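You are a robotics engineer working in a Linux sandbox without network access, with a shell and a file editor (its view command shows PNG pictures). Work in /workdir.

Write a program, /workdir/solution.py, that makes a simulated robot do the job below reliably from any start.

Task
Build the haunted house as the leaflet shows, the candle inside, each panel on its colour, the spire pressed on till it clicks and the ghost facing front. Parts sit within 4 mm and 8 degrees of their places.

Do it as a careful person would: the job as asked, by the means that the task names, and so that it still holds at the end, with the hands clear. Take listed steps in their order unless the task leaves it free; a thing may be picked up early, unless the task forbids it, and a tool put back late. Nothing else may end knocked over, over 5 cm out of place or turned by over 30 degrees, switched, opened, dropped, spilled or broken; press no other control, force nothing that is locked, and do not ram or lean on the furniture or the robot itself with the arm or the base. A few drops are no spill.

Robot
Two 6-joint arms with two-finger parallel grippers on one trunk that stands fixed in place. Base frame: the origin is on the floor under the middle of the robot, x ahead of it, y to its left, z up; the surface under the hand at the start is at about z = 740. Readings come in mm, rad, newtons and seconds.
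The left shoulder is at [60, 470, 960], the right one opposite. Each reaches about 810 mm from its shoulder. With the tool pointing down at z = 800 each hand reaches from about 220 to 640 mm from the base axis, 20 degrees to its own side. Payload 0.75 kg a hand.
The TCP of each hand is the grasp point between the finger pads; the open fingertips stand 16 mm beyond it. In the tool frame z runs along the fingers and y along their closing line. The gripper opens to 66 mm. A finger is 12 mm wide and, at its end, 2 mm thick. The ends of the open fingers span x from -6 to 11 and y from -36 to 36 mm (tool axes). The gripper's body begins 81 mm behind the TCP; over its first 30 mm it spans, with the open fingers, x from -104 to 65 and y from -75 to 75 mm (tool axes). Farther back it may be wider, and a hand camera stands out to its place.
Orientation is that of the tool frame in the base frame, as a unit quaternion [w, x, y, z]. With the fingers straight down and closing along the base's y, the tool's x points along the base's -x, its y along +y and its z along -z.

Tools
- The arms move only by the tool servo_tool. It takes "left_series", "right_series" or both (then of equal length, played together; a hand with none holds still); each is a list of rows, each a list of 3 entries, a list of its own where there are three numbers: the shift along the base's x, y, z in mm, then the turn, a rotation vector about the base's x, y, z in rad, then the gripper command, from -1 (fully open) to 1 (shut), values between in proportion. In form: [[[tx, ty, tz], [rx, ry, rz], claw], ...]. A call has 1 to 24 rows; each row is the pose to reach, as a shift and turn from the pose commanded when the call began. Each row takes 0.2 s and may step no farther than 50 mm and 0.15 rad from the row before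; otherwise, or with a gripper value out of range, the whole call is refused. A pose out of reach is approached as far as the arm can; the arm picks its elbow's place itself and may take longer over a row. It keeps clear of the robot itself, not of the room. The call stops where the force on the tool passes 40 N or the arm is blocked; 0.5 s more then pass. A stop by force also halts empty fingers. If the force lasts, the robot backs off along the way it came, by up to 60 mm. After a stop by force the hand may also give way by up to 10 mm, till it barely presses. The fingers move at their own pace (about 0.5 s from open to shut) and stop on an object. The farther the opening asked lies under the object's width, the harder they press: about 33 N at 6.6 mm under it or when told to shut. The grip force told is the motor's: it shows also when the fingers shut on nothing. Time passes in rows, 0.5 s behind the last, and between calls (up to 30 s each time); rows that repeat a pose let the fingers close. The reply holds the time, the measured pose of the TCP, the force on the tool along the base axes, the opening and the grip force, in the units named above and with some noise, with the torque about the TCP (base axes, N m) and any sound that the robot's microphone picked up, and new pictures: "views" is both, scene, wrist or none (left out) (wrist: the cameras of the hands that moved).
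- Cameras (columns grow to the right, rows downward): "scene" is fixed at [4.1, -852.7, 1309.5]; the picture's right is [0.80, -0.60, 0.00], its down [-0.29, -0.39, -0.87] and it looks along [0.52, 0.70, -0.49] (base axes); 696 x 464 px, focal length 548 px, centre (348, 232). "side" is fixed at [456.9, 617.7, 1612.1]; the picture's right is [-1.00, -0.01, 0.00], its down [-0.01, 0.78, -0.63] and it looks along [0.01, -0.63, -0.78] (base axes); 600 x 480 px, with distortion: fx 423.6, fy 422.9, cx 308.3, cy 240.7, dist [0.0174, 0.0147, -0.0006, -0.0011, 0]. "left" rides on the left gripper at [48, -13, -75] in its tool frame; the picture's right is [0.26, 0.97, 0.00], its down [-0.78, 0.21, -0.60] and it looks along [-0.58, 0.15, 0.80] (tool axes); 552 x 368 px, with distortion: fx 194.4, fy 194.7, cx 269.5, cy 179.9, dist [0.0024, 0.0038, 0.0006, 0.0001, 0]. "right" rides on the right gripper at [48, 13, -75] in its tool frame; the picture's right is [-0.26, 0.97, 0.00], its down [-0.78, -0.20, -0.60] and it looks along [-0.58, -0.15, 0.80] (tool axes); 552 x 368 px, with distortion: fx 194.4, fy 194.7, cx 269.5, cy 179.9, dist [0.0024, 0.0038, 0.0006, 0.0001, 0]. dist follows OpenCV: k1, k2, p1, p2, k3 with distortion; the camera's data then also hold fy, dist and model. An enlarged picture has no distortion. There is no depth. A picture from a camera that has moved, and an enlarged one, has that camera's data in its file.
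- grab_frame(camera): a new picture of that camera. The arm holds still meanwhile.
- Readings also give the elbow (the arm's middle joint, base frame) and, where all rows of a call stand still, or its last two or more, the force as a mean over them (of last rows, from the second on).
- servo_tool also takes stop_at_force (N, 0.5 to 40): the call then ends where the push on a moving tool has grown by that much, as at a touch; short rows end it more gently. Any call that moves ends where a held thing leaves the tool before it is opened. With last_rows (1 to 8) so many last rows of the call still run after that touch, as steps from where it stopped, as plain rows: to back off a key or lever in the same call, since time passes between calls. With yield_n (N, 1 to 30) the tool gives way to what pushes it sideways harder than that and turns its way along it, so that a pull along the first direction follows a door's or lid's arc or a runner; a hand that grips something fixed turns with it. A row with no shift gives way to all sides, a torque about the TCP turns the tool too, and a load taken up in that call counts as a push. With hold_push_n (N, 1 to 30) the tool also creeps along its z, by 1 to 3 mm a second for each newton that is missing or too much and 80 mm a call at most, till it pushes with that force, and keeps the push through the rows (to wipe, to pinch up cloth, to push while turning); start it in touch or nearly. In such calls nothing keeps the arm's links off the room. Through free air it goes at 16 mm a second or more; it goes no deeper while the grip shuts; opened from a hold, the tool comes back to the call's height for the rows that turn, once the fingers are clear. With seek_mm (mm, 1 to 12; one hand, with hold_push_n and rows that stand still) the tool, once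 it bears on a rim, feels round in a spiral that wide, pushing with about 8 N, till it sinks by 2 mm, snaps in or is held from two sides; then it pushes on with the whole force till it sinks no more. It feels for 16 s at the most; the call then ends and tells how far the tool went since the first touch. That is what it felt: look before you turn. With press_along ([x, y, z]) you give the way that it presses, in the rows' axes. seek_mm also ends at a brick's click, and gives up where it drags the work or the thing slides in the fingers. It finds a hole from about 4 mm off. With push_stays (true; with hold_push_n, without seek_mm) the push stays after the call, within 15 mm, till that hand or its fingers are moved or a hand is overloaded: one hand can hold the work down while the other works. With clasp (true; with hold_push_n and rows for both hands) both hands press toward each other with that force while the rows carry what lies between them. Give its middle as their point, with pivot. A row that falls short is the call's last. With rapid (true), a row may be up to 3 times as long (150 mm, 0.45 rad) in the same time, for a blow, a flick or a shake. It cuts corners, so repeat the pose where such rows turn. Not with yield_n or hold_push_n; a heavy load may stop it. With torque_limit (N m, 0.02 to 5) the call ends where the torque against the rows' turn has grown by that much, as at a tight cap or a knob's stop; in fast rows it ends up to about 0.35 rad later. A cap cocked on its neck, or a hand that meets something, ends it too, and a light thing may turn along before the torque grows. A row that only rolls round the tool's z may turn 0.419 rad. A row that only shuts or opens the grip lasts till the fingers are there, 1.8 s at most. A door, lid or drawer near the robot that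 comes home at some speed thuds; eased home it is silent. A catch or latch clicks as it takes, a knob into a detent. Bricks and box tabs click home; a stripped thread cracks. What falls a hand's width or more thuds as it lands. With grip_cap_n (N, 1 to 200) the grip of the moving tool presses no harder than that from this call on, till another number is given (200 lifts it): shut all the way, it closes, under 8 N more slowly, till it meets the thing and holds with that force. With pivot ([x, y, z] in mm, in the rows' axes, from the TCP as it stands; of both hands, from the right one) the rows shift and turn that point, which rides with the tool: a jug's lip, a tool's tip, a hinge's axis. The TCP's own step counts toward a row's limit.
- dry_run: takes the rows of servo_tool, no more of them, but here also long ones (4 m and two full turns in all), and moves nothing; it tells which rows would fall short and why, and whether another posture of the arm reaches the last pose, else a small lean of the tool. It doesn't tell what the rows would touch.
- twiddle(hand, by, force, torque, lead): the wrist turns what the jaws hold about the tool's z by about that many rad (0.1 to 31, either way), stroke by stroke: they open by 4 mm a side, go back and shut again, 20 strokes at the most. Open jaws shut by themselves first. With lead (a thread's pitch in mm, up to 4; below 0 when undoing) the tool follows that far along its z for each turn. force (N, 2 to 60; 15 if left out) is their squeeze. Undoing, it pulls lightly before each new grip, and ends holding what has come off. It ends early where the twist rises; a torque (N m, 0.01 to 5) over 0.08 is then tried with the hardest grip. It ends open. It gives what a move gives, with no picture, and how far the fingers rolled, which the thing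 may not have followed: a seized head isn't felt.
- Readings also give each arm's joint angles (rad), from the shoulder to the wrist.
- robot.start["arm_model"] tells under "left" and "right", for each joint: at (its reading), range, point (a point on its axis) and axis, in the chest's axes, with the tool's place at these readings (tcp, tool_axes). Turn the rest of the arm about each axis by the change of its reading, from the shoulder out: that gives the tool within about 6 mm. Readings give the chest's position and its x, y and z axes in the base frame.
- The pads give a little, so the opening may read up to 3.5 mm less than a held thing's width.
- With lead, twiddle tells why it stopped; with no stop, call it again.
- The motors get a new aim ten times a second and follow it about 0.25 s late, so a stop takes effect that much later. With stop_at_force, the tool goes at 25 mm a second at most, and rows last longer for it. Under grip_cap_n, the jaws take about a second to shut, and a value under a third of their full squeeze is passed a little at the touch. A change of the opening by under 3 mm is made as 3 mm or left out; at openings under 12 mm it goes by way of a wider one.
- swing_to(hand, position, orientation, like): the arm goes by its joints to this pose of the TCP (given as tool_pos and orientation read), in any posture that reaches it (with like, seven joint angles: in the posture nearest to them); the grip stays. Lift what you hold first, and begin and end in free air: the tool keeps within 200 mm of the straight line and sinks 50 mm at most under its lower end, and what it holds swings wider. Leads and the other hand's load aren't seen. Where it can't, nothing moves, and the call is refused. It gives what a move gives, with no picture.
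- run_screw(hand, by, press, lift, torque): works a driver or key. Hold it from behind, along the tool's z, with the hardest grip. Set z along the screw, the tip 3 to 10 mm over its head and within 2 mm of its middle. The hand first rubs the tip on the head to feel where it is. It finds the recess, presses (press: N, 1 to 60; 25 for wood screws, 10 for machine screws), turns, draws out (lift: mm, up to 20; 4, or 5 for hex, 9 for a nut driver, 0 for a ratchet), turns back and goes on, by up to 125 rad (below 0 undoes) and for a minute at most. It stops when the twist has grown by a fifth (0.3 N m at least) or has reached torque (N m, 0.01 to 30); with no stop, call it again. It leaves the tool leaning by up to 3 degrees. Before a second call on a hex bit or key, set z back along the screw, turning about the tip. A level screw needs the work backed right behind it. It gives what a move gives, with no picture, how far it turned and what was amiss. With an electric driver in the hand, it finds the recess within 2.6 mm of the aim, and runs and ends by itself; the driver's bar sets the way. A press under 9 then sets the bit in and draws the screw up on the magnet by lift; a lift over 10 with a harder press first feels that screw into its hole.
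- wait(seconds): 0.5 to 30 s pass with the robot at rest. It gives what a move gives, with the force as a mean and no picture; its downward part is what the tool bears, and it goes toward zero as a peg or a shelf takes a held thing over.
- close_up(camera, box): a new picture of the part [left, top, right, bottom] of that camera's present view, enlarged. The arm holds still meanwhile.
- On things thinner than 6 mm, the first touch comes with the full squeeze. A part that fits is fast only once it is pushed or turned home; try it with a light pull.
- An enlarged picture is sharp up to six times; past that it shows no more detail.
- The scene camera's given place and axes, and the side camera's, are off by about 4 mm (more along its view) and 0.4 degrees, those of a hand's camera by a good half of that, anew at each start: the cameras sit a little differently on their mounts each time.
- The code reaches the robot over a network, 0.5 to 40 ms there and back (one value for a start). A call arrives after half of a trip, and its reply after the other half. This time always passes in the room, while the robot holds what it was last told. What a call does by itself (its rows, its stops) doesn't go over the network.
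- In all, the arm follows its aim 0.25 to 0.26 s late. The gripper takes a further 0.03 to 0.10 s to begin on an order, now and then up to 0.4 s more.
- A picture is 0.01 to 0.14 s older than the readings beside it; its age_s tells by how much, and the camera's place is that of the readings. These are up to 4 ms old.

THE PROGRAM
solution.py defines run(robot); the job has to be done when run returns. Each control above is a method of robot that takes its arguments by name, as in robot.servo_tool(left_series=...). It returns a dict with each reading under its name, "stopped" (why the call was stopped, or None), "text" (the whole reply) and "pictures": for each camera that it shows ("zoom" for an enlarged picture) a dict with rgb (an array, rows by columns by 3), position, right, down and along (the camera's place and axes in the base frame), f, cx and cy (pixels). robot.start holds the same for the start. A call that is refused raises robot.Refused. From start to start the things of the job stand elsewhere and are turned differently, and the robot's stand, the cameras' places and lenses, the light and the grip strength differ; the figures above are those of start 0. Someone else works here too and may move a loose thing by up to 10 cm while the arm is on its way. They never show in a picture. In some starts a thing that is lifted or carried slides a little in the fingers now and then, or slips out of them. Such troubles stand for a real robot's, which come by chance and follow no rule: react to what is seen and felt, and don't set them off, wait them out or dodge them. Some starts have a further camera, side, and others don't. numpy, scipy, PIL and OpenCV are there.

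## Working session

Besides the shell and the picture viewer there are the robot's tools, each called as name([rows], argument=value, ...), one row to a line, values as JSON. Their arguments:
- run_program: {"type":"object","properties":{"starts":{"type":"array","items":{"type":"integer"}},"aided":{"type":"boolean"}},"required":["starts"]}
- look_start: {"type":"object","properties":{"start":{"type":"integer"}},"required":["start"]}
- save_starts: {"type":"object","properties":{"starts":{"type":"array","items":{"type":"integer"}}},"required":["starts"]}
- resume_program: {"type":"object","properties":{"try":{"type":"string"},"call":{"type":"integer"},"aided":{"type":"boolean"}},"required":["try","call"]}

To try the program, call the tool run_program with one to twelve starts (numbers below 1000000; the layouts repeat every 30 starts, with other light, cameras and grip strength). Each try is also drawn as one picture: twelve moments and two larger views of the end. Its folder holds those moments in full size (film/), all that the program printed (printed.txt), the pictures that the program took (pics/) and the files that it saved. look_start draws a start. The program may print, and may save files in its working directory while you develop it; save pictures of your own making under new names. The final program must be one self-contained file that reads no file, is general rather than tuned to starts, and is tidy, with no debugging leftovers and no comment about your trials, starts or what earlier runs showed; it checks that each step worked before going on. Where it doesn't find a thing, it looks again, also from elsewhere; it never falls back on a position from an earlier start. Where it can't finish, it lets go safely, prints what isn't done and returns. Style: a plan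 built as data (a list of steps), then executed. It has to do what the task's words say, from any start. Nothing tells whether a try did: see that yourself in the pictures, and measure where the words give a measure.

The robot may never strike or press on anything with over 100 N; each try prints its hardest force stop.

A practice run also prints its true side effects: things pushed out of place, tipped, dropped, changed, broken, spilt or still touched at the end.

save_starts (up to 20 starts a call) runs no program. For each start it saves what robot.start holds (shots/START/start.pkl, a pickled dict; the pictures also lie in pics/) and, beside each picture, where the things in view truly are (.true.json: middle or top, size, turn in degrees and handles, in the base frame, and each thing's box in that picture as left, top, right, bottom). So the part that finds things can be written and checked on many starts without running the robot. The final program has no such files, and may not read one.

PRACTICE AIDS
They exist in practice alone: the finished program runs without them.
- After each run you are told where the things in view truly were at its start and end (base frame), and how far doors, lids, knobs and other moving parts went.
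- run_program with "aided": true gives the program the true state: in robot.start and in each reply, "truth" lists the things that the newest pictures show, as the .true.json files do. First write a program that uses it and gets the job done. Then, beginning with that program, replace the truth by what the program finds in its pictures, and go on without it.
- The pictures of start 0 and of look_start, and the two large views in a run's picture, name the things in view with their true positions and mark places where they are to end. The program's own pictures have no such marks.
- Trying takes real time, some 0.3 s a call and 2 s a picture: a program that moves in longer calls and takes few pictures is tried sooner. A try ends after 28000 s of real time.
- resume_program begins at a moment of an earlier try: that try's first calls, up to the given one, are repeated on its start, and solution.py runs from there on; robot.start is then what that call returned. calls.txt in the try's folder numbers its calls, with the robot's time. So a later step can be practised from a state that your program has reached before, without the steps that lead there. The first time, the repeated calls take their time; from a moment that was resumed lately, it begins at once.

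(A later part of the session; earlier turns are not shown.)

```bash
cd /workdir && cat src/h_route.py src/f_move.py
```

```text
# ---------------------------------------------------------------- routes

STANDOFF, GAPE, LIFT, HOVER = 40.0, 14.0, 30.0, 22.0
BACKED = pose((0, 0, -STANDOFF))
ALOFT = pose((500, 0, 1500))
LAWN_SPOTS = [(105, 80), (105, 25), (100, -61), (55, -58), (0, -72), (-100, -61), (-108, -10), (-108, 85)]
MEETINGS = np.array([pose(spot, rot_z(yaw * DEG) @ rot_y(pitch * DEG) @ rot_x(roll * DEG))
                     for spot in [(290, 0, 1000), (290, 0, 1060), (350, 0, 1110), (330, 110, 1060), (330, -110, 1060)]
                     for yaw in range(0, 360, 20) for pitch in range(-60, 61, 20) for roll in (-35, 0, 35)])


@dataclass
class Hold:
    """One arm's share in carrying a thing: its grasp, and the thing's poses where it takes it and lets go."""
    arm: Arm
    grasp: Grasp
    start: np.ndarray
    end: np.ndarray


def open_hand(grasp):
    return hand_model(round(grasp.width + GAPE))


@functools.lru_cache(None)
def fitting_grasps(model):
    """The grasps at which the open hand keeps clear of the thing itself."""
    space = Space([(ALOFT, model)])
    return [grasp for grasp in model.grasps if space.clearance([(ALOFT @ grasp.pose, open_hand(grasp))], 3) > 2.5]


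def crowding(room):
    return ((12 - room) / 6) ** 2 if room > 2.5 else np.inf


@functools.lru_cache(None)
def beside(model, first):
    """What it costs a second hand to hold a thing beside the first, by the thing's turn between them and its grasp."""
    space = Space([(ALOFT @ first.pose, open_hand(first))])

    def cost(tool, grasp):
        if tool[:3, 2] @ first.pose[:3, 2] > 0.8 or norm(apply(tool, PAD) - apply(first.pose, PAD)) < 20:
            return np.inf
        return crowding(space.clearance([(ALOFT @ tool, open_hand(grasp))], 16) - 4)

    return np.array([[cost(turn @ grasp.pose, grasp) for grasp in fitting_grasps(model)] for turn in model.alike(np.eye(4))])


def effort(arm, stages):
    """The worst strain among tool poses that follow one another; inf where the wrist would flip between them."""
    q = arm.postures(stages)
    return np.where(np.abs(q - q[0]).max((0, -1)) < 1.2, arm.chain.strain(q).max(0), np.inf)


def towing(handle, move):
    """The hand's move that tows a host by this handle through the given one."""
    return move if handle.model.turns else pose((move @ handle.pose - handle.pose)[:3, 3])


class Station:
    """Alike poses of a thing at one place, and what it costs to hold it there, by arm, pose and grasp."""

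    def __init__(self, arms, grasps, poses, rise, space):
        self.arms, self.grasps, self.poses, self.space = arms, grasps, poses, space
        tools = poses[:, None] @ np.array([grasp.pose for grasp in grasps])
        self.stages = np.array([tools, raised(tools, rise), tools @ BACKED])
        self.strain = np.array([effort(arm, self.stages) for arm in arms])

    def crowding(self, k, n, arm=None):
        room, grasp = 12.0, self.grasps[n]
        for T in self.stages[:, k, n]:
            if room > 2.5:
                room = self.space.clearance([(T, open_hand(grasp))] + ([arm.forearm_at(T)] if arm else []), room)
        return crowding(room)

    def cheapest(self):
        """For each arm and grasp the least cost, and the number of the pose that gives it."""
        costs, numbers = np.full(self.strain.shape[::2], np.inf), np.zeros(self.strain.shape[::2], int)
        for a, n in np.ndindex(costs.shape):
            for k in np.argsort(self.strain[a, :, n]):
                if self.strain[a, k, n] < costs[a, n]:
                    cost = self.strain[a, k, n] + self.crowding(k, n, self.arms[a])
                    if cost < costs[a, n]:
                        costs[a, n], numbers[a, n] = cost, k
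        return costs, numbers

    def best(self, further, limit):
        """The cheapest way (arm, pose, grasp) to hold it here, given further costs for each arm and grasp."""
        costs, way = self.strain + further[:, None], None
        for a, k, n in zip(*np.unravel_index(np.argsort(costs, axis=None)[:80], costs.shape)):
            if costs[a, k, n] < limit:
                cost = costs[a, k, n] + self.crowding(k, n, self.arms[a])
                if cost < limit:
                    limit, way = cost, (a, k, n)
        return (limit, way) if way else (np.inf, None)

    def after(self, moves):
        """Roughly the least cost for each arm and grasp, had the place and all round it made each of these moves."""
        costs = np.full((len(moves), *self.strain.shape[::2]), np.inf)
        for n in range(len(self.grasps)):
            crowd = np.array([self.crowding(k, n) for k in range(len(self.poses))])
            roomy = np.isfinite(crowd)
            if roomy.any():
                stages = moves[:, None] @ self.stages[:, None, roomy, n]
                costs[..., n] = np.array([effort(arm, stages) + crowd[roomy] for arm in self.arms]).min(-1).T
        return costs


class Router:
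    """Chooses arms and grasps that take a thing to its place: directly, by setting it down or by the other hand."""

    def __init__(self, scene):
        self.scene = scene

    def free_spots(self, thing):
        """Poses in which a thing could stand on the lawn or on the table."""
        scene, base, foot = self.scene, self.scene.things['base'], -thing.model.low[2]
        lawn = [base.pose @ pose((x, y, foot)) for x, y in LAWN_SPOTS]
        table = [pose((x, y, TABLE_Z + foot)) for y in (0, 30, -30, 60, -60, 90, -90, 130, -130, 180, -180, 240, -240, 300, -300)
                 for x in np.arange(scene.front + 25, 620, 25 if abs(y) < 100 else 60)]
        found = []
        for spots, but, room in ((lawn, [base, thing], 10), (table, [thing], 22)):
            space = Space([(other.pose, other.model) for other in scene.present(but)], 0)
            found += [T for T in spots if space.clearance([(T, thing.model)], room) >= room]
        return [T @ flat_pose(0, 0, 0, yaw * DEG) for T in found for yaw in range(0, 360, 40 if thing.model.turns else 360)]

    def route(self, thing, seats, shunned=(), direct=False, towards=None):
        """The holds that take a thing to one of these poses, best one towards a point, and their cost.

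        It shuns holds that have been tried.
        """
        arms, model = self.scene.arms, thing.model
        space, grasps = self.scene.space(but=[thing]), list(fitting_grasps(model))
        if thing.holder in arms:
            grasps.append(Grasp(inverse(thing.local), thing.holder.opening + 2, 0))
            starts, taking = [thing.pose], np.full((2, len(grasps)), np.inf)
            taking[arms.index(thing.holder), -1], first = 0, np.zeros(taking.shape, int)
        else:
            starts = model.alike(thing.pose)
            taking, first = Station(arms, grasps, starts, LIFT, space).cheapest()
            for hold in shunned:
                taking[arms.index(hold.arm)] += [2 * (grasp is hold.grasp) for grasp in grasps]
        ends = np.concatenate([model.alike(seat) for seat in seats])
        target = Station(arms, grasps, ends, model.entry + HOVER, space)
        if towards is not None:
            target.strain += np.linalg.norm(ends[:, None, :3, 3] - towards, axis=-1) / 60
        giving, last = target.cheapest()
        own = np.array([grasp.cost for grasp in grasps])
        a, n = np.unravel_index((taking + giving + own).argmin(), taking.shape)
        cost = (taking + giving + own)[a, n]
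        holds = [Hold(arms[a], grasps[n], starts[first[a, n]], ends[last[a, n]])]
        taking, giving = taking + own + model.bother, giving + own
        if cost > taking.min() + giving.min() and not direct:
            relay = (self.via_stand if model.stands else self.via_air)(thing, grasps, taking, giving, cost, space)
            if relay:
                cost, (a, left, m), (b, taken, n) = relay
                holds = [Hold(arms[a], grasps[m], starts[first[a, m]], left), Hold(arms[b], grasps[n], taken, ends[last[b, n]])]
        return holds, cost

    def via_stand(self, thing, grasps, taking, giving, limit, space):
        """The cheapest way to set a thing down and to take it anew: its cost, and twice an arm, a pose and a grasp."""
        relay, stations = None, [Station(self.scene.arms, grasps, thing.model.alike(T), LIFT, space) for T in self.free_spots(thing)]
        least = np.array([[(station.strain + further[:, None]).min() for further in (taking, giving)] for station in stations])
        for k in np.argsort(least.sum(1)) if stations else ():
            if least[k].sum() >= limit:
                break
            station = stations[k]
            cost, one = station.best(taking, limit - least[k, 1] - 0.2)
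            more, two = station.best(giving, limit - cost) if one else (0, None)
            if two:
                limit = cost + more
                relay = (limit, *((a, station.poses[j], n) for a, j, n in (one, two)))
        return relay

    def via_air(self, thing, grasps, taking, giving, limit, space):
        """The same for passing it from one hand to the other."""
        arms, model, relay = self.scene.arms, thing.model, None
        sharing, places = np.array([beside(model, grasp) for grasp in grasps]), MEETINGS @ pose(-model.middle)
        costs = taking[:, :, None, None] + sharing + giving[::-1, None, None, :sharing.shape[2]]
        for a, m, j, n in zip(*np.unravel_index(np.argsort(costs, axis=None)[:24], costs.shape)):
            cost, turn = costs[a, m, j, n], model.alike(np.eye(4))[j]
            if cost + 0.3 >= limit:
                break
            holds = (arms[a], grasps[m].pose), (arms[1 - a], turn @ grasps[n].pose)
            strain = sum(effort(arm, np.array([places @ tool, places @ tool @ BACKED @ BACKED])) for arm, tool in holds)
            for k in np.argsort(strain)[:30]:
                if cost + strain[k] < limit:
                    one, two = ([(places[k] @ tool, hand_model(30)), arm.forearm_at(places[k] @ tool)] for arm, tool in holds)
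                    if min(space.clearance(one + two + [(places[k], model)], 30), Space(one).clearance(two[1:], 30),
                           Space(two).clearance(one[1:], 30)) >= 30:
                        limit = cost + strain[k]
                        relay = (limit, (a, places[k], m), (1 - a, places[k] @ turn, n))
        return relay

    def prospects(self, jobs, host, moves):
        """Roughly what the jobs (a part, its seat on the base) would cost after each of these moves of a host."""
        scene, base = self.scene, self.scene.things['base']
        built, gone, total = [(thing.pose, thing.model) for thing in scene.family(base)], scene.family(base), 0
        for thing, seat in jobs:
            model, grasps, still = thing.model, fitting_grasps(thing.model), np.eye(4)[None]
            gone.append(thing)
            if host is base or thing.holder is host:
                source = Station(scene.arms, grasps, model.alike(thing.pose), LIFT, scene.space(but=gone))
                target = Station(scene.arms, grasps, model.alike(base.pose @ seat), model.entry + HOVER, Space(built))
                taking = np.minimum(source.after(still if host is base else moves) + [grasp.cost for grasp in grasps], 20)
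                giving = np.minimum(target.after(moves if host is base else still), 20)
                relay = taking.min((1, 2)) + giving.min((1, 2))
                if not model.stands:
                    sharing = np.array([beside(model, grasp).min(0) for grasp in grasps])
                    relay = ((taking[..., None] + sharing).min(2) + giving[:, ::-1]).min((1, 2))
                total = total + np.minimum((taking + giving).min((1, 2)), relay + model.bother) ** 1.5
            built.append((base.pose @ seat, model))
        return total

    def best_tow(self, jobs, host, handle, home, leash, but=()):
        """The move of a host, towed by a part on it, that eases the jobs most, and by how much.

        It turns as it trails behind the part, and stays within a leash of its home.
        """
        scene, T = self.scene, host.pose
        board, grip = Model(host.model.solids[:1]), handle.pose[:3, 3]
        space = Space([(thing.pose, thing.model) for thing in scene.present(scene.family(host) + list(but))], 0, scene.back + 10)
        room, lever = min(space.clearance([(T, board)], 9), 9) - 1, grip - apply(T, board.middle)
        ticks = np.linspace(-1.3 * leash, 1.3 * leash, 31)
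        moves = [flat_pose(*(grip + (x, y, 0)), (lever[0] * y - lever[1] * x) / (board.radius ** 2 + norm(lever[:2]) ** 2)) @ pose(-grip)
                 for x in ticks for y in ticks]
        moves = np.array([np.eye(4)] + [
            move for move in moves if norm((move @ T - home)[:2, 3]) < leash and (move @ T)[0, 3] > scene.front + 80
            and all(space.clearance([(between(T, move @ T, share), board)], room) >= room for share in (1, 0.7, 0.35))])
        corners = (moves @ T @ np.c_[board.corners, np.ones(8)].T)[:, :3]
        overhang = np.maximum(scene.front - corners[:, 0].min(1), 0)
        costs = self.prospects(jobs, host, moves) + (overhang / 20) ** 2 + np.linalg.norm(corners - corners[0], axis=1).mean(1) / 25
        costs[0] -= 8
        return moves[costs.argmin()], costs[0] - costs.min()

    def tow_hold(self, host, handle, move):
        """The hold on a part that tows its host through a move, or through as much of it as can be done."""
        scene, grasps, family = self.scene, fitting_grasps(handle.model), self.scene.family(host)
        for share in (1, 0.65, 0.35):
            part = between(host.pose, move @ host.pose, share) @ inverse(host.pose)
            ends = [Station(scene.arms, grasps, towing(handle, M) @ handle.model.alike(handle.pose), 0,
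                            scene.space(family, [(M @ thing.pose, thing.model) for thing in family if thing is not handle]))
                    for M in (np.eye(4), part)]
            costs, best = ends[0].strain + ends[1].strain + [grasp.cost for grasp in grasps], (np.inf, None)
            for a, k, n in zip(*np.unravel_index(np.argsort(costs, axis=None), costs.shape)):
                if costs[a, k, n] < best[0]:
                    cost = costs[a, k, n] + sum(end.crowding(k, n, scene.arms[a]) for end in ends)
                    if cost < best[0]:
                        best = cost, Hold(scene.arms[a], grasps[n], ends[0].poses[k], ends[1].poses[k])
            if best[1]:
                return best[1], part
        raise Trouble(f'no hand can slide the {host.name}')

    def spots_to_wait(self, thing, seats, move, swept):
        """The free spots from which a thing is best taken to its seat later, when the base has made a move."""
        scene, base, model = self.scene, self.scene.things['base'], thing.model
        earlier, grasps = list(seats)[:list(seats).index(thing)], fitting_grasps(model)
        house = [(move @ base.pose, base.model)] + [(move @ base.pose @ seats[part], part.model) for part in earlier]
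        space, rated = scene.space([base, thing] + earlier, house), []
        giving = Station(scene.arms, grasps, model.alike(move @ base.pose @ seats[thing]), model.entry + HOVER, space).cheapest()[0]
        for T in self.free_spots(thing):
            on_lawn = T[2, 3] > BOARD_Z
            if on_lawn or swept.clearance([(T, model)], 20) >= 20:
                station = Station(scene.arms, grasps, model.alike(move @ T if on_lawn else T), LIFT, space)
                further = np.minimum(giving - giving.min() if np.isfinite(giving.min()) else 0 * giving, model.bother + 3)
                rated.append((station.best(further, 20)[0], T))
        return [T for _, T in sorted(rated, key=lambda entry: entry[0])[:10]]


# ---------------------------------------------------------------- getting about

LEVERS = np.array([560.0, 560.0, 460.0, 330.0, 330.0, 330.0])
MARGIN = 22.0
STEPS = np.array([step for step in itertools.product((-1, 0, 1), repeat=3) if any(step)])


def joint_line(start, goal, step):
    count = int(norm((goal - start) * LEVERS) / step) + 1
    return list(np.linspace(start, goal, count + 1)[1:])


def lift(q):
    """A change of the joints that raises the hand."""
    return np.array([0, -1, 0.35, 0, 0.4 * np.cos(q[3]), 0])


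@functools.lru_cache(None)
def views():
    """Ways to look at a point: each line of sight, and the tool's axes for a dozen ways to hold the camera on it."""
    angles = np.array(list(itertools.product(range(0, 360, 15), (10, 22, 35, 48, 62, 76)))) * DEG
    sights = np.array([tool_axes(heading, np.pi / 2 - slope) for heading, slope in angles])
    holds = np.array([rot_z(roll) @ rot_y(pitch) @ rot_x(aside)
                      for roll in (-0.7, 0, 0.7) for pitch, aside in ((0.08, 0), (0.26, 0), (0.17, -0.45), (0.17, 0.45))])
    return sights[:, :, 2], sights[:, None] @ holds


class Mover:
    """Takes the arms through free air, and finds places to look from."""

    def __init__(self, scene):
        self.scene = scene
        self.random = np.random.default_rng(2)

    def laden(self, arm, q):
        """The arm's posed models, with what it holds."""
        body = arm.body(q)
        return body + [(body[0][0] @ arm.held.local, arm.held.model)] if arm.held else body

    def space_for(self, arm, more=()):
        other = self.scene.other(arm)
        return self.scene.space(more=self.laden(other, other.q) + list(more))

    def escape(self, arm, start, space, wanted):
        """Readings that lead from a posture out into free air, never nearer to anything than at first; or None."""
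        T, first = arm.pose_at(start), space.clearance(self.laden(arm, start), wanted)
        queue, seen, most, best = [(0, (0, 0, 0), first, [start])], {(0, 0, 0)}, MARGIN + 3, None
        while queue and len(seen) < 900 and most < wanted:
            _, cell, room, path = heapq.heappop(queue)
            if room > most:
                most, best = room, path
            for step in set(map(tuple, cell + STEPS)) - seen if most < wanted else ():
                seen.add(step)
                shift = 10.0 * np.array(step)
                q = arm.chain.within(arm.posture(pose(shift) @ T))
                room = space.clearance(self.laden(arm, q), wanted)
                if room > min(first - 1.5, 12) and norm((q - path[-1]) * LEVERS) < 150:
                    heapq.heappush(queue, (0.12 * norm(shift) + 0.06 * shift @ (T[:3, 2] - UP) - room, step, room, path + [q]))
        return best

    def cross(self, arm, start, goal, space):
        """Corners of a way between two postures in free air, or None; a tree grows from each until they meet."""
        def advance(a, b):
            for q in joint_line(a, b, 20):
                if space.clearance(self.laden(arm, q), MARGIN) < MARGIN:
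                    break
                a = q
            return a

        def grow(tree, target):
            branch = min(tree, key=lambda branch: norm((branch[-1] - target) * LEVERS))
            tree.append(branch + [advance(branch[-1], target)])
            return tree[-1]

        trees = [[start]], [[goal]]
        for k in range(300):
            size = min(0.012 * k, 0.4) * self.random.random()
            near = start + (goal - start) * self.random.choice([0, 1, self.random.random()])
            target = near + size * (self.random.uniform(0, 3) * lift(near) + self.random.normal(size=6) * (k > 8))
            one = grow(trees[k % 2], arm.chain.within(target) if k else start)
            two = grow(trees[1 - k % 2], one[-1])
            if np.allclose(one[-1], two[-1]):
                rest = two + one[-2::-1] if k % 2 else one + two[-2::-1]
                corners = [rest.pop(0)]
                while rest:
                    far = next((n for n in range(len(rest) - 1, 0, -1) if np.allclose(advance(corners[-1], rest[n]), rest[n])), 0)
                    corners, rest = corners + [rest[far]], rest[far + 1:]
                return corners
        return None

    def way(self, arm, goal):
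        """Readings that lead to the goal without touching anything, closer together near obstacles; or None."""
        space = self.space_for(arm)
        for room in (MARGIN + 4, 55):
            back = space.clearance(self.laden(arm, goal), 1) >= 1 and self.escape(arm, goal, space, room)
            out = back and self.escape(arm, arm.q, space, room)
            if not out:
                break
            corners = self.cross(arm, out[-1], back[-1], space)
            if corners:
                path = [q for a, b in zip(corners, corners[1:]) for q in joint_line(a, b, 21)]
                path = [q for k, q in enumerate(path, 1 - len(path)) if k % 2 == 0 or space.clearance(self.laden(arm, q), 30) < 30]
                return out[1:] + path + back[-2::-1]
        return None

    def go(self, arm, goal):
        """Goes to these readings; False if there is no free way."""
        for _ in range(3):
            path = self.way(arm, goal)
            if path is None:
                return False
            if arm.follow(path):
                if not arm.in_step:
                    arm.get_in_step()
                return True
        raise Trouble(f'the {arm.side} arm was stopped on its way')

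    def travel(self, arm, goal, alone=False):
        """Goes to these readings; the other arm makes way if it has to and may."""
        if not self.go(arm, goal):
            if alone:
                raise Trouble(f'the {arm.side} arm finds no free way')
            self.park(self.scene.other(arm))
            self.travel(arm, goal, alone=True)

    def park(self, arm):
        home = pose((330, arm.flank * 430, 1080), tool_axes(0, 0.15))
        self.travel(arm, arm.posture(home), alone=True)

    def make_way(self, arm, postures):
        """Parks the other arm if it is near this arm's coming postures."""
        other = self.scene.other(arm)
        space = Space(self.laden(other, other.q))
        if any(space.clearance(arm.body(q), 60) < 60 for q in postures):
            self.park(other)

    def vantage(self, arm, points, distance, slope=40, bias=None, unlike=(), obstacles=(), through=()):
        """Readings from which the hand's camera sees these points well, or None.

        It prefers to look down by the slope (degrees), along lines with a low bias, from postures unlike the given
        ones. It keeps clear of further obstacles, and the things named in through do not count as hiding the points.
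        """
        sights, axes = views()
        reaches = distance * np.array([0.7, 1.0, 1.35, 1.8])
        eyes = points.mean(0) - sights[:, None] * reaches[:, None]
        poses = np.tile(np.eye(4), (*eyes.shape[:2], axes.shape[1], 1, 1))
        poses[..., :3, :3] = axes[:, None]
        poses[..., :3, 3] = eyes[:, :, None] - (axes @ arm.eye[:3, 3])[:, None]
        q = arm.chain.angles(poses)
        cost = 0.6 * arm.strain(poses) + 1.5 * np.abs(np.log(reaches / distance))[:, None]
        cost += ((np.arcsin(-sights[:, 2]) / DEG - slope) / 30)[:, None, None] ** 2
        cost += np.linalg.norm((q - arm.q) * LEVERS, axis=-1) / 2500
        if bias:
            cost += bias(sights)[:, None, None]
        for posture in unlike:
            cost += 3 * np.exp(-((q - posture) ** 2 @ [6, 6, 3, 1, 1.5, 1]))
        space = self.space_for(arm, obstacles)
        open_ = np.isfinite(cost)
        cost[open_] += np.where(space.leeway(poses[open_], hand_model(round(arm.opening))) > 35, 0, np.inf)
        cameras = poses[open_] @ arm.eye
        seen = (points - cameras[:, None, :3, 3]) @ cameras[:, :3, :3]
        u, v = (seen[..., :2] / np.maximum(seen[..., 2:], 1)).transpose(2, 0, 1)
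        cost[open_] += 4 * ((np.abs(u) > 1.3) | (v < -0.85) | (v > -0.2)).mean(1)
        scenery = [entry for entry in self.scene.scenery(arm, through) if entry[0] is not arm]
        scenery += [(None, T, model) for T, model in obstacles]
        traced = set()
        for _ in range(400):
            best = np.unravel_index(cost.argmin(), cost.shape)
            if not np.isfinite(cost[best]):
                return None
            if best[:2] in traced:
                posture = arm.posture(poses[best])
                if space.clearance(self.laden(arm, posture), 35) >= 35:
                    return posture
                cost[best] = np.inf
            else:
                traced.add(best[:2])
                rays = points - eyes[best[:2]]
                cost[best[:2]] += 6 * (cast(eyes[best[:2]], unit(rays), scenery)[0] < np.linalg.norm(rays, axis=1) - 4).mean()
        return None

    def watch(self, arm, points, distance, **wishes):
        """Goes to a vantage; False if there is none to be reached."""
        posture = self.vantage(arm, points, distance, **wishes)
        return posture is not None and self.go(arm, posture)
```

```bash
cd /workdir && cat src/c_world.py src/b_models.py
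```

```text
# ---------------------------------------------------------------- what is known

class Belief:
    """One Kalman filter over the errors of all arms and things."""

    def __init__(self):
        self.cover = np.zeros((0, 0))
        self.members = []

    def enrol(self, member, deviations):
        n, k = len(self.cover), len(deviations)
        self.cover = np.pad(self.cover, (0, k))
        member.span = np.arange(n, n + k)
        self.members.append(member)
        self.loosen(member.span, np.diag(np.square(deviations)))

    def fade(self, span, keep):
        self.cover[span, :] *= keep
        self.cover[:, span] *= keep

    def transform(self, span, A):
        self.cover[span, :] = A @ self.cover[span, :]
        self.cover[:, span] = self.cover[:, span] @ A.T

    def loosen(self, span, cover):
        self.cover[np.ix_(span, span)] += cover

    def correct(self, H, measured, information, noise):
        """Takes in a measured twist H x, known with this information and this further noise."""
        S = H @ self.cover @ H.T + noise
        weight = np.linalg.solve(np.eye(6) + information @ S, information)
        lever = self.cover @ H.T
        step = lever @ weight @ measured
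        self.cover = self.cover - lever @ weight @ lever.T
        self.cover = (self.cover + self.cover.T) / 2 + np.diag((0.03 * step) ** 2)
        for member in self.members:
            member.absorb(step[member.span])


class Thing:
    """A rigid thing, posed relative to its holder: the room (None), another thing or an arm."""

    def __init__(self, belief, name, model):
        self.belief, self.name, self.model = belief, name, model
        self.holder, self.local, self.placed = None, np.eye(4), False
        self.home, self.missed, self.fast = None, False, False
        belief.enrol(self, np.zeros(6))

    @property
    def pose(self):
        return self.local if self.holder is None else self.holder.pose @ self.local

    @property
    def found(self):
        return self.placed and (not isinstance(self.holder, Thing) or self.holder.found)

    def put(self, holder, local, deviations):
        self.holder, self.local, self.placed = holder, local, True
        self.belief.fade(self.span, 0)
        self.loosen(deviations)

    def loosen(self, deviations):
        """Adds doubt about its pose, given in its holder's axes; in a hand it turns about the pads."""
        A = adjoint(inverse(self.local) @ pose(PAD if isinstance(self.holder, Arm) else self.local[:3, 3]))
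        self.belief.loosen(self.span, A @ np.diag(np.square(deviations)) @ A.T)

    def hand_to(self, holder, deviations):
        self.put(holder, self.pose if holder is None else inverse(holder.pose) @ self.pose, deviations)

    def count_as(self, T):
        """Takes the one of its alike poses that is nearest to T for its pose."""
        turn = min(self.model.alike(np.eye(4)), key=lambda turn: norm(gap(self.pose @ turn, T)[3:]))
        self.local = self.local @ turn
        self.belief.transform(self.span, adjoint(inverse(turn)))

    def absorb(self, step):
        self.local = self.local @ from_twist(step)

    def jacobian(self):
        """How the filter's errors move this thing, as twists in the base frame."""
        J = np.zeros((6, len(self.belief.cover))) if self.holder is None else self.holder.jacobian()
        J[:, self.span] = adjoint(self.pose)
        return J


# ---------------------------------------------------------------- the arms

class Chain:
    """An arm's nominal kinematics: waist, shoulder, elbow, forearm roll, wrist pitch and roll."""

    def __init__(self, model, chest):
        real = [0, 1, 3, 4, 5, 6]
        points, at = np.array(model['point']), np.array(model['at'])[real]
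        self.limits = np.array(model['range'])[real]
        self.shoulder = points[1] + chest
        self.sign = np.sign(model['axis'][0][2])
        self.upper = (rot_z(self.sign * at[0]) @ rot_y(at[1])).T @ (points[3] - points[1]) * [1, 0, 1]
        self.lean = np.arctan2(self.upper[0], self.upper[2])
        self.fore = norm(points[5] - points[3])
        self.hand = norm(np.array(model['tcp']) - points[5])

    def links(self, q):
        """The tool's pose, a point on each joint's axis with the axis, and the forearm's pose."""
        s = self.sign
        A = rot_z(s * q[0])
        elbow = self.shoulder + A @ rot_y(q[1]) @ self.upper
        B = A @ rot_y(q[1] + q[2])
        wrist = elbow + B[:, 2] * self.fore
        C = B @ rot_z(s * q[3])
        R = C @ rot_y(q[4]) @ rot_z(s * q[5])
        return (pose(wrist + R[:, 2] * self.hand, R),
                np.array([self.shoulder, self.shoulder, elbow, wrist, wrist, wrist]),
                np.array([s * UP, A[:, 1], A[:, 1], s * B[:, 2], C[:, 1], s * R[:, 2]]), pose(elbow, C))

    def forward(self, q):
        return self.links(q)[0]

    def jacobian(self, q, point):
        """The shift of a point that rides with the tool, and the tool's turn, for each joint."""
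        _, pivots, axes, _ = self.links(q)
        return np.c_[np.cross(axes, point - pivots), axes].T

    def angles(self, T):
        """The joint angles for tool poses, with the elbow up and the wrist bent forward."""
        w = T[..., :3, 3] - T[..., :3, 2] * self.hand - self.shoulder
        upper, s = norm(self.upper), self.sign
        bend = np.arccos(np.clip(((w * w).sum(-1) - upper ** 2 - self.fore ** 2) / (2 * upper * self.fore), -1, 1))
        heading = np.arctan2(w[..., 1], w[..., 0])
        pitch = (np.arctan2(np.hypot(w[..., 0], w[..., 1]), w[..., 2])
                 - np.arctan2(self.fore * np.sin(bend), upper + self.fore * np.cos(bend)))
        ch, sh, cp, sp = (f(a)[..., None] for a in (heading, pitch + bend) for f in (np.cos, np.sin))
        ahead = ch * T[..., 0, :3] + sh * T[..., 1, :3]
        x, y, z = cp * ahead - sp * T[..., 2, :3], ch * T[..., 1, :3] - sh * T[..., 0, :3], sp * ahead + cp * T[..., 2, :3]
        return np.stack([s * heading, pitch - self.lean, bend + self.lean, s * np.arctan2(y[..., 2], x[..., 2]),
                         np.arccos(np.clip(z[..., 2], -1, 1)), s * np.arctan2(z[..., 1], -z[..., 0])], -1)

    def strain(self, q):
        """How awkward postures are: stretched, near a singular wrist or twisted; inf beyond the limits."""
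        bend, pitch = q[..., 2] - self.lean, q[..., 4]
        allowed = ((q > self.limits[:, 0] + 0.1) & (q < self.limits[:, 1] - [0.1, 0.06, 0.1, 0.1, 0.1, 0.1])).all(-1)
        allowed &= (bend > 0.2) & (pitch > 0.22) & (pitch < 1.85 + 0.4 * np.cos(q[..., 5]))
        cost = (np.maximum(0.8 - bend, 0) / 0.3) ** 2 + (np.maximum(0.7 - pitch, 0) / 0.3) ** 2
        return np.where(allowed, cost + 0.08 * q[..., 3] ** 2 + 0.04 * q[..., 5] ** 2, np.inf)

    def within(self, q):
        """The nearest posture that is not stretched, singular or at a limit."""
        low, high = self.limits.T + [[0.08], [-0.05]]
        low[2], low[4], high[4] = self.lean + 0.15, 0.2, 1.9 + 0.4 * np.cos(q[5])
        return np.clip(q, low, high)

    def weight(self, q):
        """Roughly the torque of the arm's own weight on each joint, in N m."""
        T, pivots, axes, _ = self.links(q)
        shoulder, elbow, wrist = pivots[1:4]
        masses = [(0.8, shoulder + 0.7 * (elbow - shoulder), 2), (0.73, elbow + 0.63 * (wrist - elbow), 4),
                  (0.9, apply(T, (-5, 0, -120)), 6)]
        torque = np.zeros(6)
        for mass, centre, joints in masses:
            arm = centre - pivots[:joints]
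            torque[:joints] += 9.81e-3 * mass * (arm[:, 0] * axes[:joints, 1] - arm[:, 1] * axes[:joints, 0])
        return torque


class Arm:
    """One arm: its readings, what it truly does, and moves that make up for its joints' friction."""

    ZERO, SAG, SLACK, STAND, MOUNT = (slice(k, k + 6) for k in range(0, 30, 6))
    SLACK_SIZE = np.array([1.2, 0.8, 0.8, 1.5, 1.5, 2.0]) * 1e-3
    STIFFNESS = np.array([210.0, 220.0, 300.0, 68.0, 70.0, 25.0])

    def __init__(self, robot, belief, side):
        self.robot, self.belief, self.side = robot, belief, side
        start = robot.start
        model = start['arm_model'][side]
        self.chain = Chain(model, np.array(start['chest position']))
        self.flank = np.sign(self.chain.shoulder[1])
        self.errors = np.zeros(30)
        belief.enrol(self, np.r_[np.array([1.2, 0.6, 0.6, 3, 3, 3]) * DEG, 0, 5e-4, 1e-3, 5e-3, 5e-3, 5e-3,
                                 self.SLACK_SIZE, spread(4, 3, 0.3, 0), spread(1.8, 1.8, 0.25, 0.25)])
        self.lens = start['pictures'][side]
        self.read(start)
        self.q = np.array(model['at'])[[0, 1, 3, 4, 5, 6]]
        self.mount = inverse(self.chain.forward(self.q)) @ camera_pose(self.lens)
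        self.command = self.chain.forward(self.q)
        self.in_step = False
        self.claw, self.stopped, self.clicked = -1.0, None, False
        self.held, self.held_width, self.grip = None, 0.0, None
        self.balance = np.zeros(3)

    # what it truly does

    def read(self, reply):
        side = self.side
        self.opening, self.grip_force = reply[side + '_opening'], reply[side + '_grip_force']
        self.force = np.array(reply.get(side + '_mean force', reply[side + '_ft_force']))
        self.q = np.array(reply[side + '_joint angles'])[[0, 1, 3, 4, 5, 6]]
        self.refine(pose(reply[side + '_tool_pos'],
                         Rotation.from_quat(np.roll(reply[side + '_orientation'], -1)).as_matrix()), 1e-3)

    def refine(self, T, angle_noise):
        """Sharpens the rounded joint readings by the tool pose that was read with them."""
        scale = np.r_[[1 / 0.1] * 3, [1 / angle_noise] * 3]
        J = self.chain.jacobian(self.q, T[:3, 3]) * scale[:, None]
        miss = gap(self.chain.forward(self.q), T) * scale
        self.q = self.q + np.linalg.solve(J.T @ J + np.eye(6) / 1e-3 ** 2, J.T @ miss)

    def true_angles(self, q):
        e = self.errors
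        return q + e[self.ZERO] + e[self.SLACK] + e[self.SAG] * self.chain.weight(q)

    def stand(self):
        return pose(self.chain.shoulder) @ from_twist(self.errors[self.STAND]) @ pose(-self.chain.shoulder)

    def pose_at(self, q):
        return self.stand() @ self.chain.forward(self.true_angles(q))

    @property
    def pose(self):
        return self.pose_at(self.q)

    def body(self, q, opening=None):
        """The posed models of the hand and the forearm at these readings."""
        hand, _, _, forearm = self.chain.links(self.true_angles(q))
        stand = self.stand()
        return [(stand @ hand, hand_model(round(self.opening if opening is None else opening))), (stand @ forearm, FOREARM)]

    @property
    def eye(self):
        """The camera's true pose in the tool frame."""
        return self.mount @ from_twist(self.errors[self.MOUNT])

    def absorb(self, step):
        self.errors += step

    def jacobian(self, of_camera=False):
        J = np.zeros((6, len(self.belief.cover)))
        joints = self.chain.jacobian(self.true_angles(self.q), np.zeros(3))
        J[:, self.span] = np.c_[joints, joints * self.chain.weight(self.q), joints, adjoint(pose(self.chain.shoulder)),
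                                adjoint(self.pose @ self.eye) * of_camera]
        return J

    def posture(self, T):
        """The readings at which the tool truly has this pose."""
        angles = self.chain.angles(inverse(self.stand()) @ T)
        return 2 * angles - self.true_angles(angles)

    def postures(self, poses):
        """Roughly the readings for many tool poses."""
        return self.chain.angles(inverse(self.stand()) @ poses) - self.errors[self.ZERO]

    def strain(self, poses):
        return self.chain.strain(self.postures(poses))

    def forearm_at(self, T):
        return self.chain.links(self.chain.angles(T))[3], FOREARM

    # moving

    def band(self, q):
        """How far each joint reads off its command while it rises (row 0) and falls (row 1)."""
        w = self.chain.weight(q)
        return 1e-3 * np.array([[-2.5, -3.2 + 1.1 * w[1], -0.5, -3 + 8 * w[3], -4.7 + 8 * w[4], -3],
                                [2.5, 5.7 + 4.9 * w[1], 13.5, 2.3 + 8 * w[3], 3.4 + 8 * w[4], 2.6]])

    def lag(self):
        """How far each joint reads off its command now."""
        J = self.chain.jacobian(self.q, self.command[:3, 3])
        scale = np.r_[1, 1, 1, 200, 200, 200]
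        lag = np.zeros(6)
        for _ in range(3):
            miss = gap(self.command, self.chain.forward(self.q - lag)) * scale
            lag += np.linalg.solve((J.T * scale ** 2) @ J + 25 * np.eye(6), (J.T * scale) @ miss)
        return lag

    def moved(self, reply):
        before = self.q
        self.read(reply)
        keep = np.exp(-np.abs(self.q - before).max() / 0.15) * 0.9
        span = self.span[self.SLACK]
        self.errors[self.SLACK] *= keep
        self.belief.fade(span, keep)
        self.belief.loosen(span, np.diag(self.SLACK_SIZE ** 2 * (1 - keep ** 2)))
        self.stopped = reply['stopped']
        self.clicked |= any(sound in reply['text'] for sound in ('snap', 'click'))
        if self.stopped:
            self.command, self.in_step = self.chain.forward(self.q), False
        if self.held and self.opening < self.held_width - 2.2:
            thing, self.held = self.held, None
            thing.hand_to(None, np.zeros(6))
            thing.placed = False
            raise Trouble(f'the {thing.name} slipped out')

    def get_in_step(self):
        """Rows count from the commanded pose, which a stop leaves unknown; a swing on the spot sets it anew."""
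        T = self.chain.forward(self.q - self.band(self.q).mean(0))
        try:
            reply = self.robot.swing_to(hand=self.side, position=T[:3, 3].tolist(), like=np.insert(self.q, 2, 0).tolist(),
                                        orientation=np.roll(Rotation.from_matrix(T[:3, :3]).as_quat(), 1).tolist())
        except self.robot.Refused:
            return
        self.command, self.in_step = T, True
        self.moved(reply)

    def play(self, commands, claws=None, **options):
        """Sends commanded tool poses as rows; False if the robot stopped them."""
        claws = [self.claw] * len(commands) if claws is None else claws
        rows, last = [], self.command
        for T, claw in zip(commands, claws):
            x = gap(last, T)
            parts = int(max(norm(x[:3]) / 48, norm(x[3:]) / 0.14)) + 1
            rows += [(between(last, T, (k + 1) / parts), claw) for k in range(parts)]
            last = T
        for first in range(0, len(rows), 20):
            series = [[*np.reshape(gap(self.command, T), (2, 3)).tolist(), float(claw)] for T, claw in rows[first:first + 20]]
            reply = self.robot.servo_tool(**{self.side + '_series': series}, **options)
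            self.command, self.claw = rows[first:first + 20][-1]
            self.moved(reply)
            if self.stopped:
                return False
        return True

    def follow(self, path, free=True, push=np.zeros(3), rest=1):
        """Leads the joints through these readings, each one ahead by its friction and by a push."""
        lag = self.lag()
        if not self.in_step:
            band = self.band(self.q)
            lag = np.clip(lag, band[0], band[1]) if free else lag
            self.command = self.chain.forward(self.q - lag)
        path = np.array([self.q] + list(path))
        ways, commands = np.zeros(6), []
        for k in range(1, len(path)):
            ahead = path[min(k + 2, len(path) - 1)] - path[k - 1]
            ways = np.where(np.abs(ahead) > 6e-4, np.sign(ahead), ways)
            band = self.band(path[k])
            wanted = np.where(ways > 0, band[0], np.where(ways < 0, band[1], np.clip(lag, band[0], band[1])))
            if k == 1 and np.abs(wanted - lag).max() > 8e-3:
                commands.append(self.chain.forward(path[0] - lag - 0.9 * (wanted - lag)))
            lag = wanted
            give = self.chain.jacobian(path[k], self.chain.forward(path[k])[:3, 3])[:3].T @ push / 1e3 / self.STIFFNESS
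            commands.append(self.chain.forward(path[k] - lag + give))
        done = self.play(commands + commands[-1:] * rest)
        if free and np.abs(self.q - path[-1]).max() > 0.03:
            self.in_step = False
        return done

    def line(self, goal, step, start=None):
        """Readings along the straight line to a true pose, or None where it can't be followed."""
        q = self.q if start is None else start
        origin = self.pose_at(q)
        x = gap(origin, goal)
        count = int(max(norm(x[:3]), norm(x[3:]) * 250) / step) + 1
        path = []
        for k in range(count):
            last, q = q, self.posture(between(origin, goal, (k + 1) / count))
            if q[2] < self.chain.lean + 0.05 or np.abs(q - last).max() > 0.5:
                return None
            path.append(q)
        return path

    def glide(self, goal, step=12.0, **options):
        path = self.line(goal, step)
        if path is None:
            raise Trouble(f'the {self.side} arm cannot follow its line')
        return self.follow(path, **options)

    def fingers(self, opening, rows=2):
        claw = float(np.clip(1 - opening / 33, -1, 1))
        self.play([self.command] * rows, [claw] * rows)


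# ---------------------------------------------------------------- the kit

TABLE_Z, BOARD_Z, LAWN_Z = 740.0, 760.0, 772.0
TABLE = (185, 176, 145)
LAWN, HOLE, STONE, WOOD = (112, 121, 82), (32, 33, 23), (192, 185, 162), (192, 161, 110)
ORANGE, GREEN, YELLOW, PURPLE = (232, 133, 48), (125, 185, 78), (238, 203, 55), (155, 106, 175)
BLACK, SLATE, BARK, WHITE = (62, 59, 55), (86, 79, 86), (106, 82, 64), (215, 210, 190)
GOLD, RIND, WAX, FLAME = (223, 174, 70), (235, 115, 42), (226, 220, 189), (255, 205, 90)


@dataclass(eq=False)
class Model:
    """A thing's shape, with z up from the plane that it sits on when it is in its place."""
    solids: list
    turns: int = 1          # in how many turns about z it looks the same; 0 if it is round
    entry: float = 0.0      # how far it goes down from the first touch until it sits
    grasps: list = ()       # more of them follow from its turns
    leans: tuple = (0,)     # by how many degrees about its x it is tipped when it rests on a flat top
    stands: bool = False    # whether it can be set down on the way
    bother: float = 3.5     # what it costs to change hands or grasps on the way
    snap: float = 0.0       # how much of its way down it has to be pressed

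    def __post_init__(self):
        self.corners = np.concatenate([solid.corners for solid in self.solids])
        self.low, self.high = self.corners.min(0), self.corners.max(0)
        self.middle = (self.low + self.high) / 2
        self.radius = np.linalg.norm(self.corners - self.middle, axis=1).max()

    def cloud(self):
        cloud = np.concatenate([skin(self.solids, 7)[0]] + [solid.ridges(3.5) for solid in self.solids])
        return cloud[np.unique(np.round(cloud / 3), axis=0, return_index=True)[1]]

    def rests(self):
        """Its poses at rest on the plane z = 0, with its middle over the origin."""
        turned = [pose(R=rot_x(lean * DEG)) @ pose(-self.middle) for lean in self.leans]
        return [raised(T, -apply(T, self.corners)[:, 2].min()) for T in turned]

    def alike(self, T, if_round=18):
        """The poses in which it looks as it does in this one."""
        count = self.turns or if_round
        return np.array([T @ flat_pose(0, 0, 0, 2 * np.pi * k / count) for k in range(count)])


@dataclass(eq=False)
class Grasp:
    pose: np.ndarray        # of the tool, in the thing's frame
    width: float
    cost: float


def grasps(spots, width, tilts=range(-70, 71, 10), headings=(0,), cost=0.0, short=0.0):
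    """Grasps with the pads on these spots (x, z), or some mm short; the fingers close level and across the heading."""
    found = []
    for (x, z), heading, tilt in itertools.product(spots, headings, tilts):
        R = tool_axes(heading * DEG, tilt * DEG)
        found.append(Grasp(pose(np.array([x, 0, z]) - R @ (PAD + short * UP), R), width, cost + 0.3 * (tilt < -5)))
    return found


PAD = np.array([2.5, 0.0, 7.0])


def tenon(length, width, depth, colour, chamfer=2.0):
    return loft([(-depth, length - 2 * chamfer, width - 2 * chamfer), (3 - depth, length, width), (0, length, width)], colour)


def holes(size, places, z=0.0):
    return [block(size, z - 1, z + 0.02, HOLE, at) for at in places]


def base_model():
    solids = [block((280, 220), -32, 0, LAWN), lathe([(-1, 19.8), (0.02, 19.8)], (57, 61, 42), (0, 40), sides=32),
              lathe([(0, 3), (7, 3), (11, 1.5)], (173, 150, 100), (-50, -56), sides=12, sharp=False)]
    solids += holes((12.8, 12.8), [(-50, -10), (50, -10), (-50, 90), (50, 90), (106, -25.6)])
    solids += holes((20.8, 6.8), [(-108, 40)]) + holes((56.8, 6.8), [(-85, -95), (85, -95)])
    solids += [block((76, 10), -1, 0.3, ORANGE, (0, -10)), block((76, 10), -1, 0.3, GREEN, (0, 90)),
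               block((10, 76), -1, 0.3, YELLOW, (-50, 40)), block((10, 76), -1, 0.3, PURPLE, (50, 40))]
    solids += [lathe([(-1, 11), (0.3, 11)], STONE, at, squash=8.5 / 11)
               for at in ((3, -34.5), (-3, -55.5), (3, -76.5), (-3, -97.5))]
    return Model(solids)


def candle_model():
    return Model([lathe([(0, 17), (2, 19), (34.5, 19), (36, 17.5)], WAX, sides=32),
                  lathe([(36, 2.1), (42, 4.2), (50, 2.4), (55, 0.4)], FLAME, sides=12)],
                 0, 14, grasps([(0, 28)], 38), stands=True)


def post_model():
    return Model([block((20, 20), 0, 100, BLACK), tenon(12, 12, 13, BLACK),
                  lathe([(100, 4), (106, 4), (113, 1.9)], BLACK, sides=16)],
                 4, 13, grasps([(0, 76)], 20) + grasps([(0, 88)], 20, cost=0.6)
                 + grasps([(0, 55)], 20, (-70, -55, -40, 40, 55, 70), cost=0.6, short=5), (0, 90), bother=6)


def panel_model(colour):
    return Model([loft([(0, 85, 2), (3, 89, 4), (99, 89, 4)], colour)],
                 2, 100, grasps([(0, 83)], 4) + grasps([(-16, 85), (16, 85)], 4, cost=0.2) + grasps([(-35, 85), (35, 85)], 4, cost=1), bother=8)


def ceiling_model():
    solids = [block((130, 130), 0, 6, WOOD), loft([(6, 16, 16), (63, 16, 16), (69, 10.2, 10.2)], WOOD),
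              lathe([(69, 3.9), (83, 3.9), (88, 2)], WOOD, sides=16)]
    solids += [lathe([(5, 5), (6.02, 5)], (95, 80, 60), (x, y), sides=16) for x in (-50, 50) for y in (-50, 50)]
    return Model(solids, 4, 13, grasps([(0, 42)], 16), bother=15)


def roof_model():
    return Model([loft([(0, 148, 148), (46, 32, 32)], SLATE), block((32, 32), 46, 70, BLACK)] + holes((16.8, 16.8), [(0, 0)], 70),
                 4, 82, grasps([(0, 59)], 32), bother=15)


def spire_model():
    return Model([lathe([(0, 11.7), (14.5, 12), (18, 9.5), (22.5, 3.7)], GOLD), lathe([(22.5, 3.7), (40, 1.2)], GOLD, sides=12)],
                 0, 13, grasps([(0, 15.5)], 24), stands=True, snap=4)


def pumpkin_model():
    body = [(0, 12), (1.5, 15), (7, 18.7), (13, 20.3), (20, 20.3), (27, 18.7), (31.5, 15), (33, 11)]
    return Model([lathe(body, RIND), lathe([(33, 2.9), (40, 2)], (60, 65, 35), sides=8)],
                 0, 12, grasps([(0, 17)], 41) + grasps([(0, 19)], 41, cost=2, short=7), stands=True)


FACE = np.array([(-4.5, -13.5, 39.3), (4.5, -13.5, 39.3), (0, -14.4, 29.2)])


def ghost_model(faced):
    """With its face, its wavy hem and its square foot, or round while it is not known where the face is."""
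    solids = [lathe([(12, 15.2), (35, 14), (42, 13.2), (48, 11.2), (52.5, 6.6), (54.3, 2.5)], WHITE)]
    if faced:
        fold = np.r_[lathe([(0, 16.1), (14, 15)]).corners, [(17.9, 0, 0), (-17.9, 0, 0)]]
        solids += [Solid(fold @ rot_z(k * np.pi / 4), WHITE) for k in range(4)] + [block((12, 12), -12, 0, WHITE, sharp=False)]
        solids += [Solid(apply(pose(at, rot_x(np.pi / 2)), lathe([(-0.4, r), (0.4, r)], sides=12).corners), HOLE)
                   for at, r in zip(FACE, (1.9, 1.9, 2.3))]
    else:
        solids += [lathe([(0, 17), (14, 15)], WHITE, sharp=False), lathe([(-12, 5), (0, 7)], WHITE, sides=12, sharp=False)]
    headings = range(0, 360, 15) if faced else (0,)
    return Model(solids, int(faced), 12, grasps([(0, 30)], 28, range(-105, 106, 15), headings, short=3), (0, 97), stands=True, bother=5)


def tree_model():
    outlines = [[(-15.8, 0), (15.8, 0), (7, 20.5), (-7, 20.5)], [(-7, 20.5), (7, 20.5), (4.3, 80), (-4.3, 80)],
                [(-4.3, 80), (4.3, 80), (0, 115)]]
    for branch in ([(5.9, 44.5), (18.6, 52), (26.7, 71.5), (5.4, 55)], [(4.8, 69.5), (14.5, 76.5), (20.3, 96), (4.3, 80)]):
        outlines += [branch, [(-x, z) for x, z in branch]]
    return Model([slab(outline, 6, BARK) for outline in outlines] + [tenon(20, 6, 13, BARK, 1.5)], 2, 13,
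                 grasps([(0, 52), (0, 75)], 6) + grasps([(-11, 84), (11, 84)], 6, cost=0.5)
                 + grasps([(0, 30)], 6, (-60, -50, -40, 40, 50, 60, 70), cost=0.3)
                 + grasps([(0, 31)], 13, (-70, -60, 60, 70, 80), (90,), cost=1, short=2))


def fence_model():
    solids = [block((80, 6), 0, 4.5, WHITE), block((80, 6), 20.5, 25.5, WHITE), tenon(56, 6, 13, WHITE, 1.5)]
    solids += [loft([(0, 8.2, 5.8), (33.7, 8.2, 5.8), (40, 0.4, 5.8)], WHITE, (x, 0)) for x in (np.arange(6) - 2.5) * 14.05]
    return Model(solids, 2, 13, grasps([(0, 23)], 6) + grasps([(-28, 23), (28, 23)], 6, cost=0.4))


def post_rack_model():
    return Model([block((230, 120), -20, 0, WOOD, (0, -35))] + holes((12.8, 12.8), [(x, 0) for x in (-87, -29, 29, 87)] + [(57, -67)]))


def panel_rack_model():
    return Model([block((248, 190), -20, 0, WOOD)] + holes((89.8, 4.8), [(-62, y) for y in (-72, -24, 24, 72)])
                 + holes((56.8, 6.8), [(62, -72), (62, 0)]) + holes((20.8, 6.8), [(62, 72)]))


def kit():
    post, fence = post_model(), fence_model()
    return {'base': base_model(), 'post rack': post_rack_model(), 'panel rack': panel_rack_model(),
            'post 1': post, 'post 2': post, 'post 3': post, 'post 4': post, 'fence 1': fence, 'fence 2': fence,
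            'yellow panel': panel_model(YELLOW), 'green panel': panel_model(GREEN),
            'orange panel': panel_model(ORANGE), 'purple panel': panel_model(PURPLE),
            'roof': roof_model(), 'ceiling': ceiling_model(), 'tree': tree_model(), 'spire': spire_model(),
            'pumpkin': pumpkin_model(), 'candle': candle_model(), 'ghost': ghost_model(False)}


RACKED = {
    'post rack': {**{f'post {k + 1}': (58 * k - 87, 0, 0) for k in range(4)}, 'spire': (-56, -68, 0)},
    'panel rack': {'purple panel': (-62, -72, -14), 'green panel': (-62, -24, -14), 'orange panel': (-62, 24, -14),
                   'yellow panel': (-62, 72, -14), 'fence 1': (62, -72, 0), 'fence 2': (62, 0, 0), 'tree': (62, 72, 0)}}
SPARE_HOLE = (57, -67, 0)


@functools.lru_cache(None)
def fingers_model(opening):
    sections = ((17, (-3, 8.5), 2), (-42, (-25, 30), 22), (-77, (-20, 24), 25))
    return Model([Solid([(x, side * (opening / 2 + y), z) for z, xs, thickness in sections for x in xs for y in (0, thickness)])
                  for side in (-1, 1)])


@functools.lru_cache(None)
def hand_model(opening):
    boxes = [((-23, 16), (-76, 76), (-77, -96)), ((38, 66), (-26, 26), (-64, -91)),
             ((-105, -25), (-24, 24), (-93, -136)), ((-33, 33), (-33, 33), (-96, -230))]
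    return Model(fingers_model(opening).solids + [Solid(list(itertools.product(*box))) for box in boxes])


FOREARM = Model([block((60, 60), 0, 300)])
```

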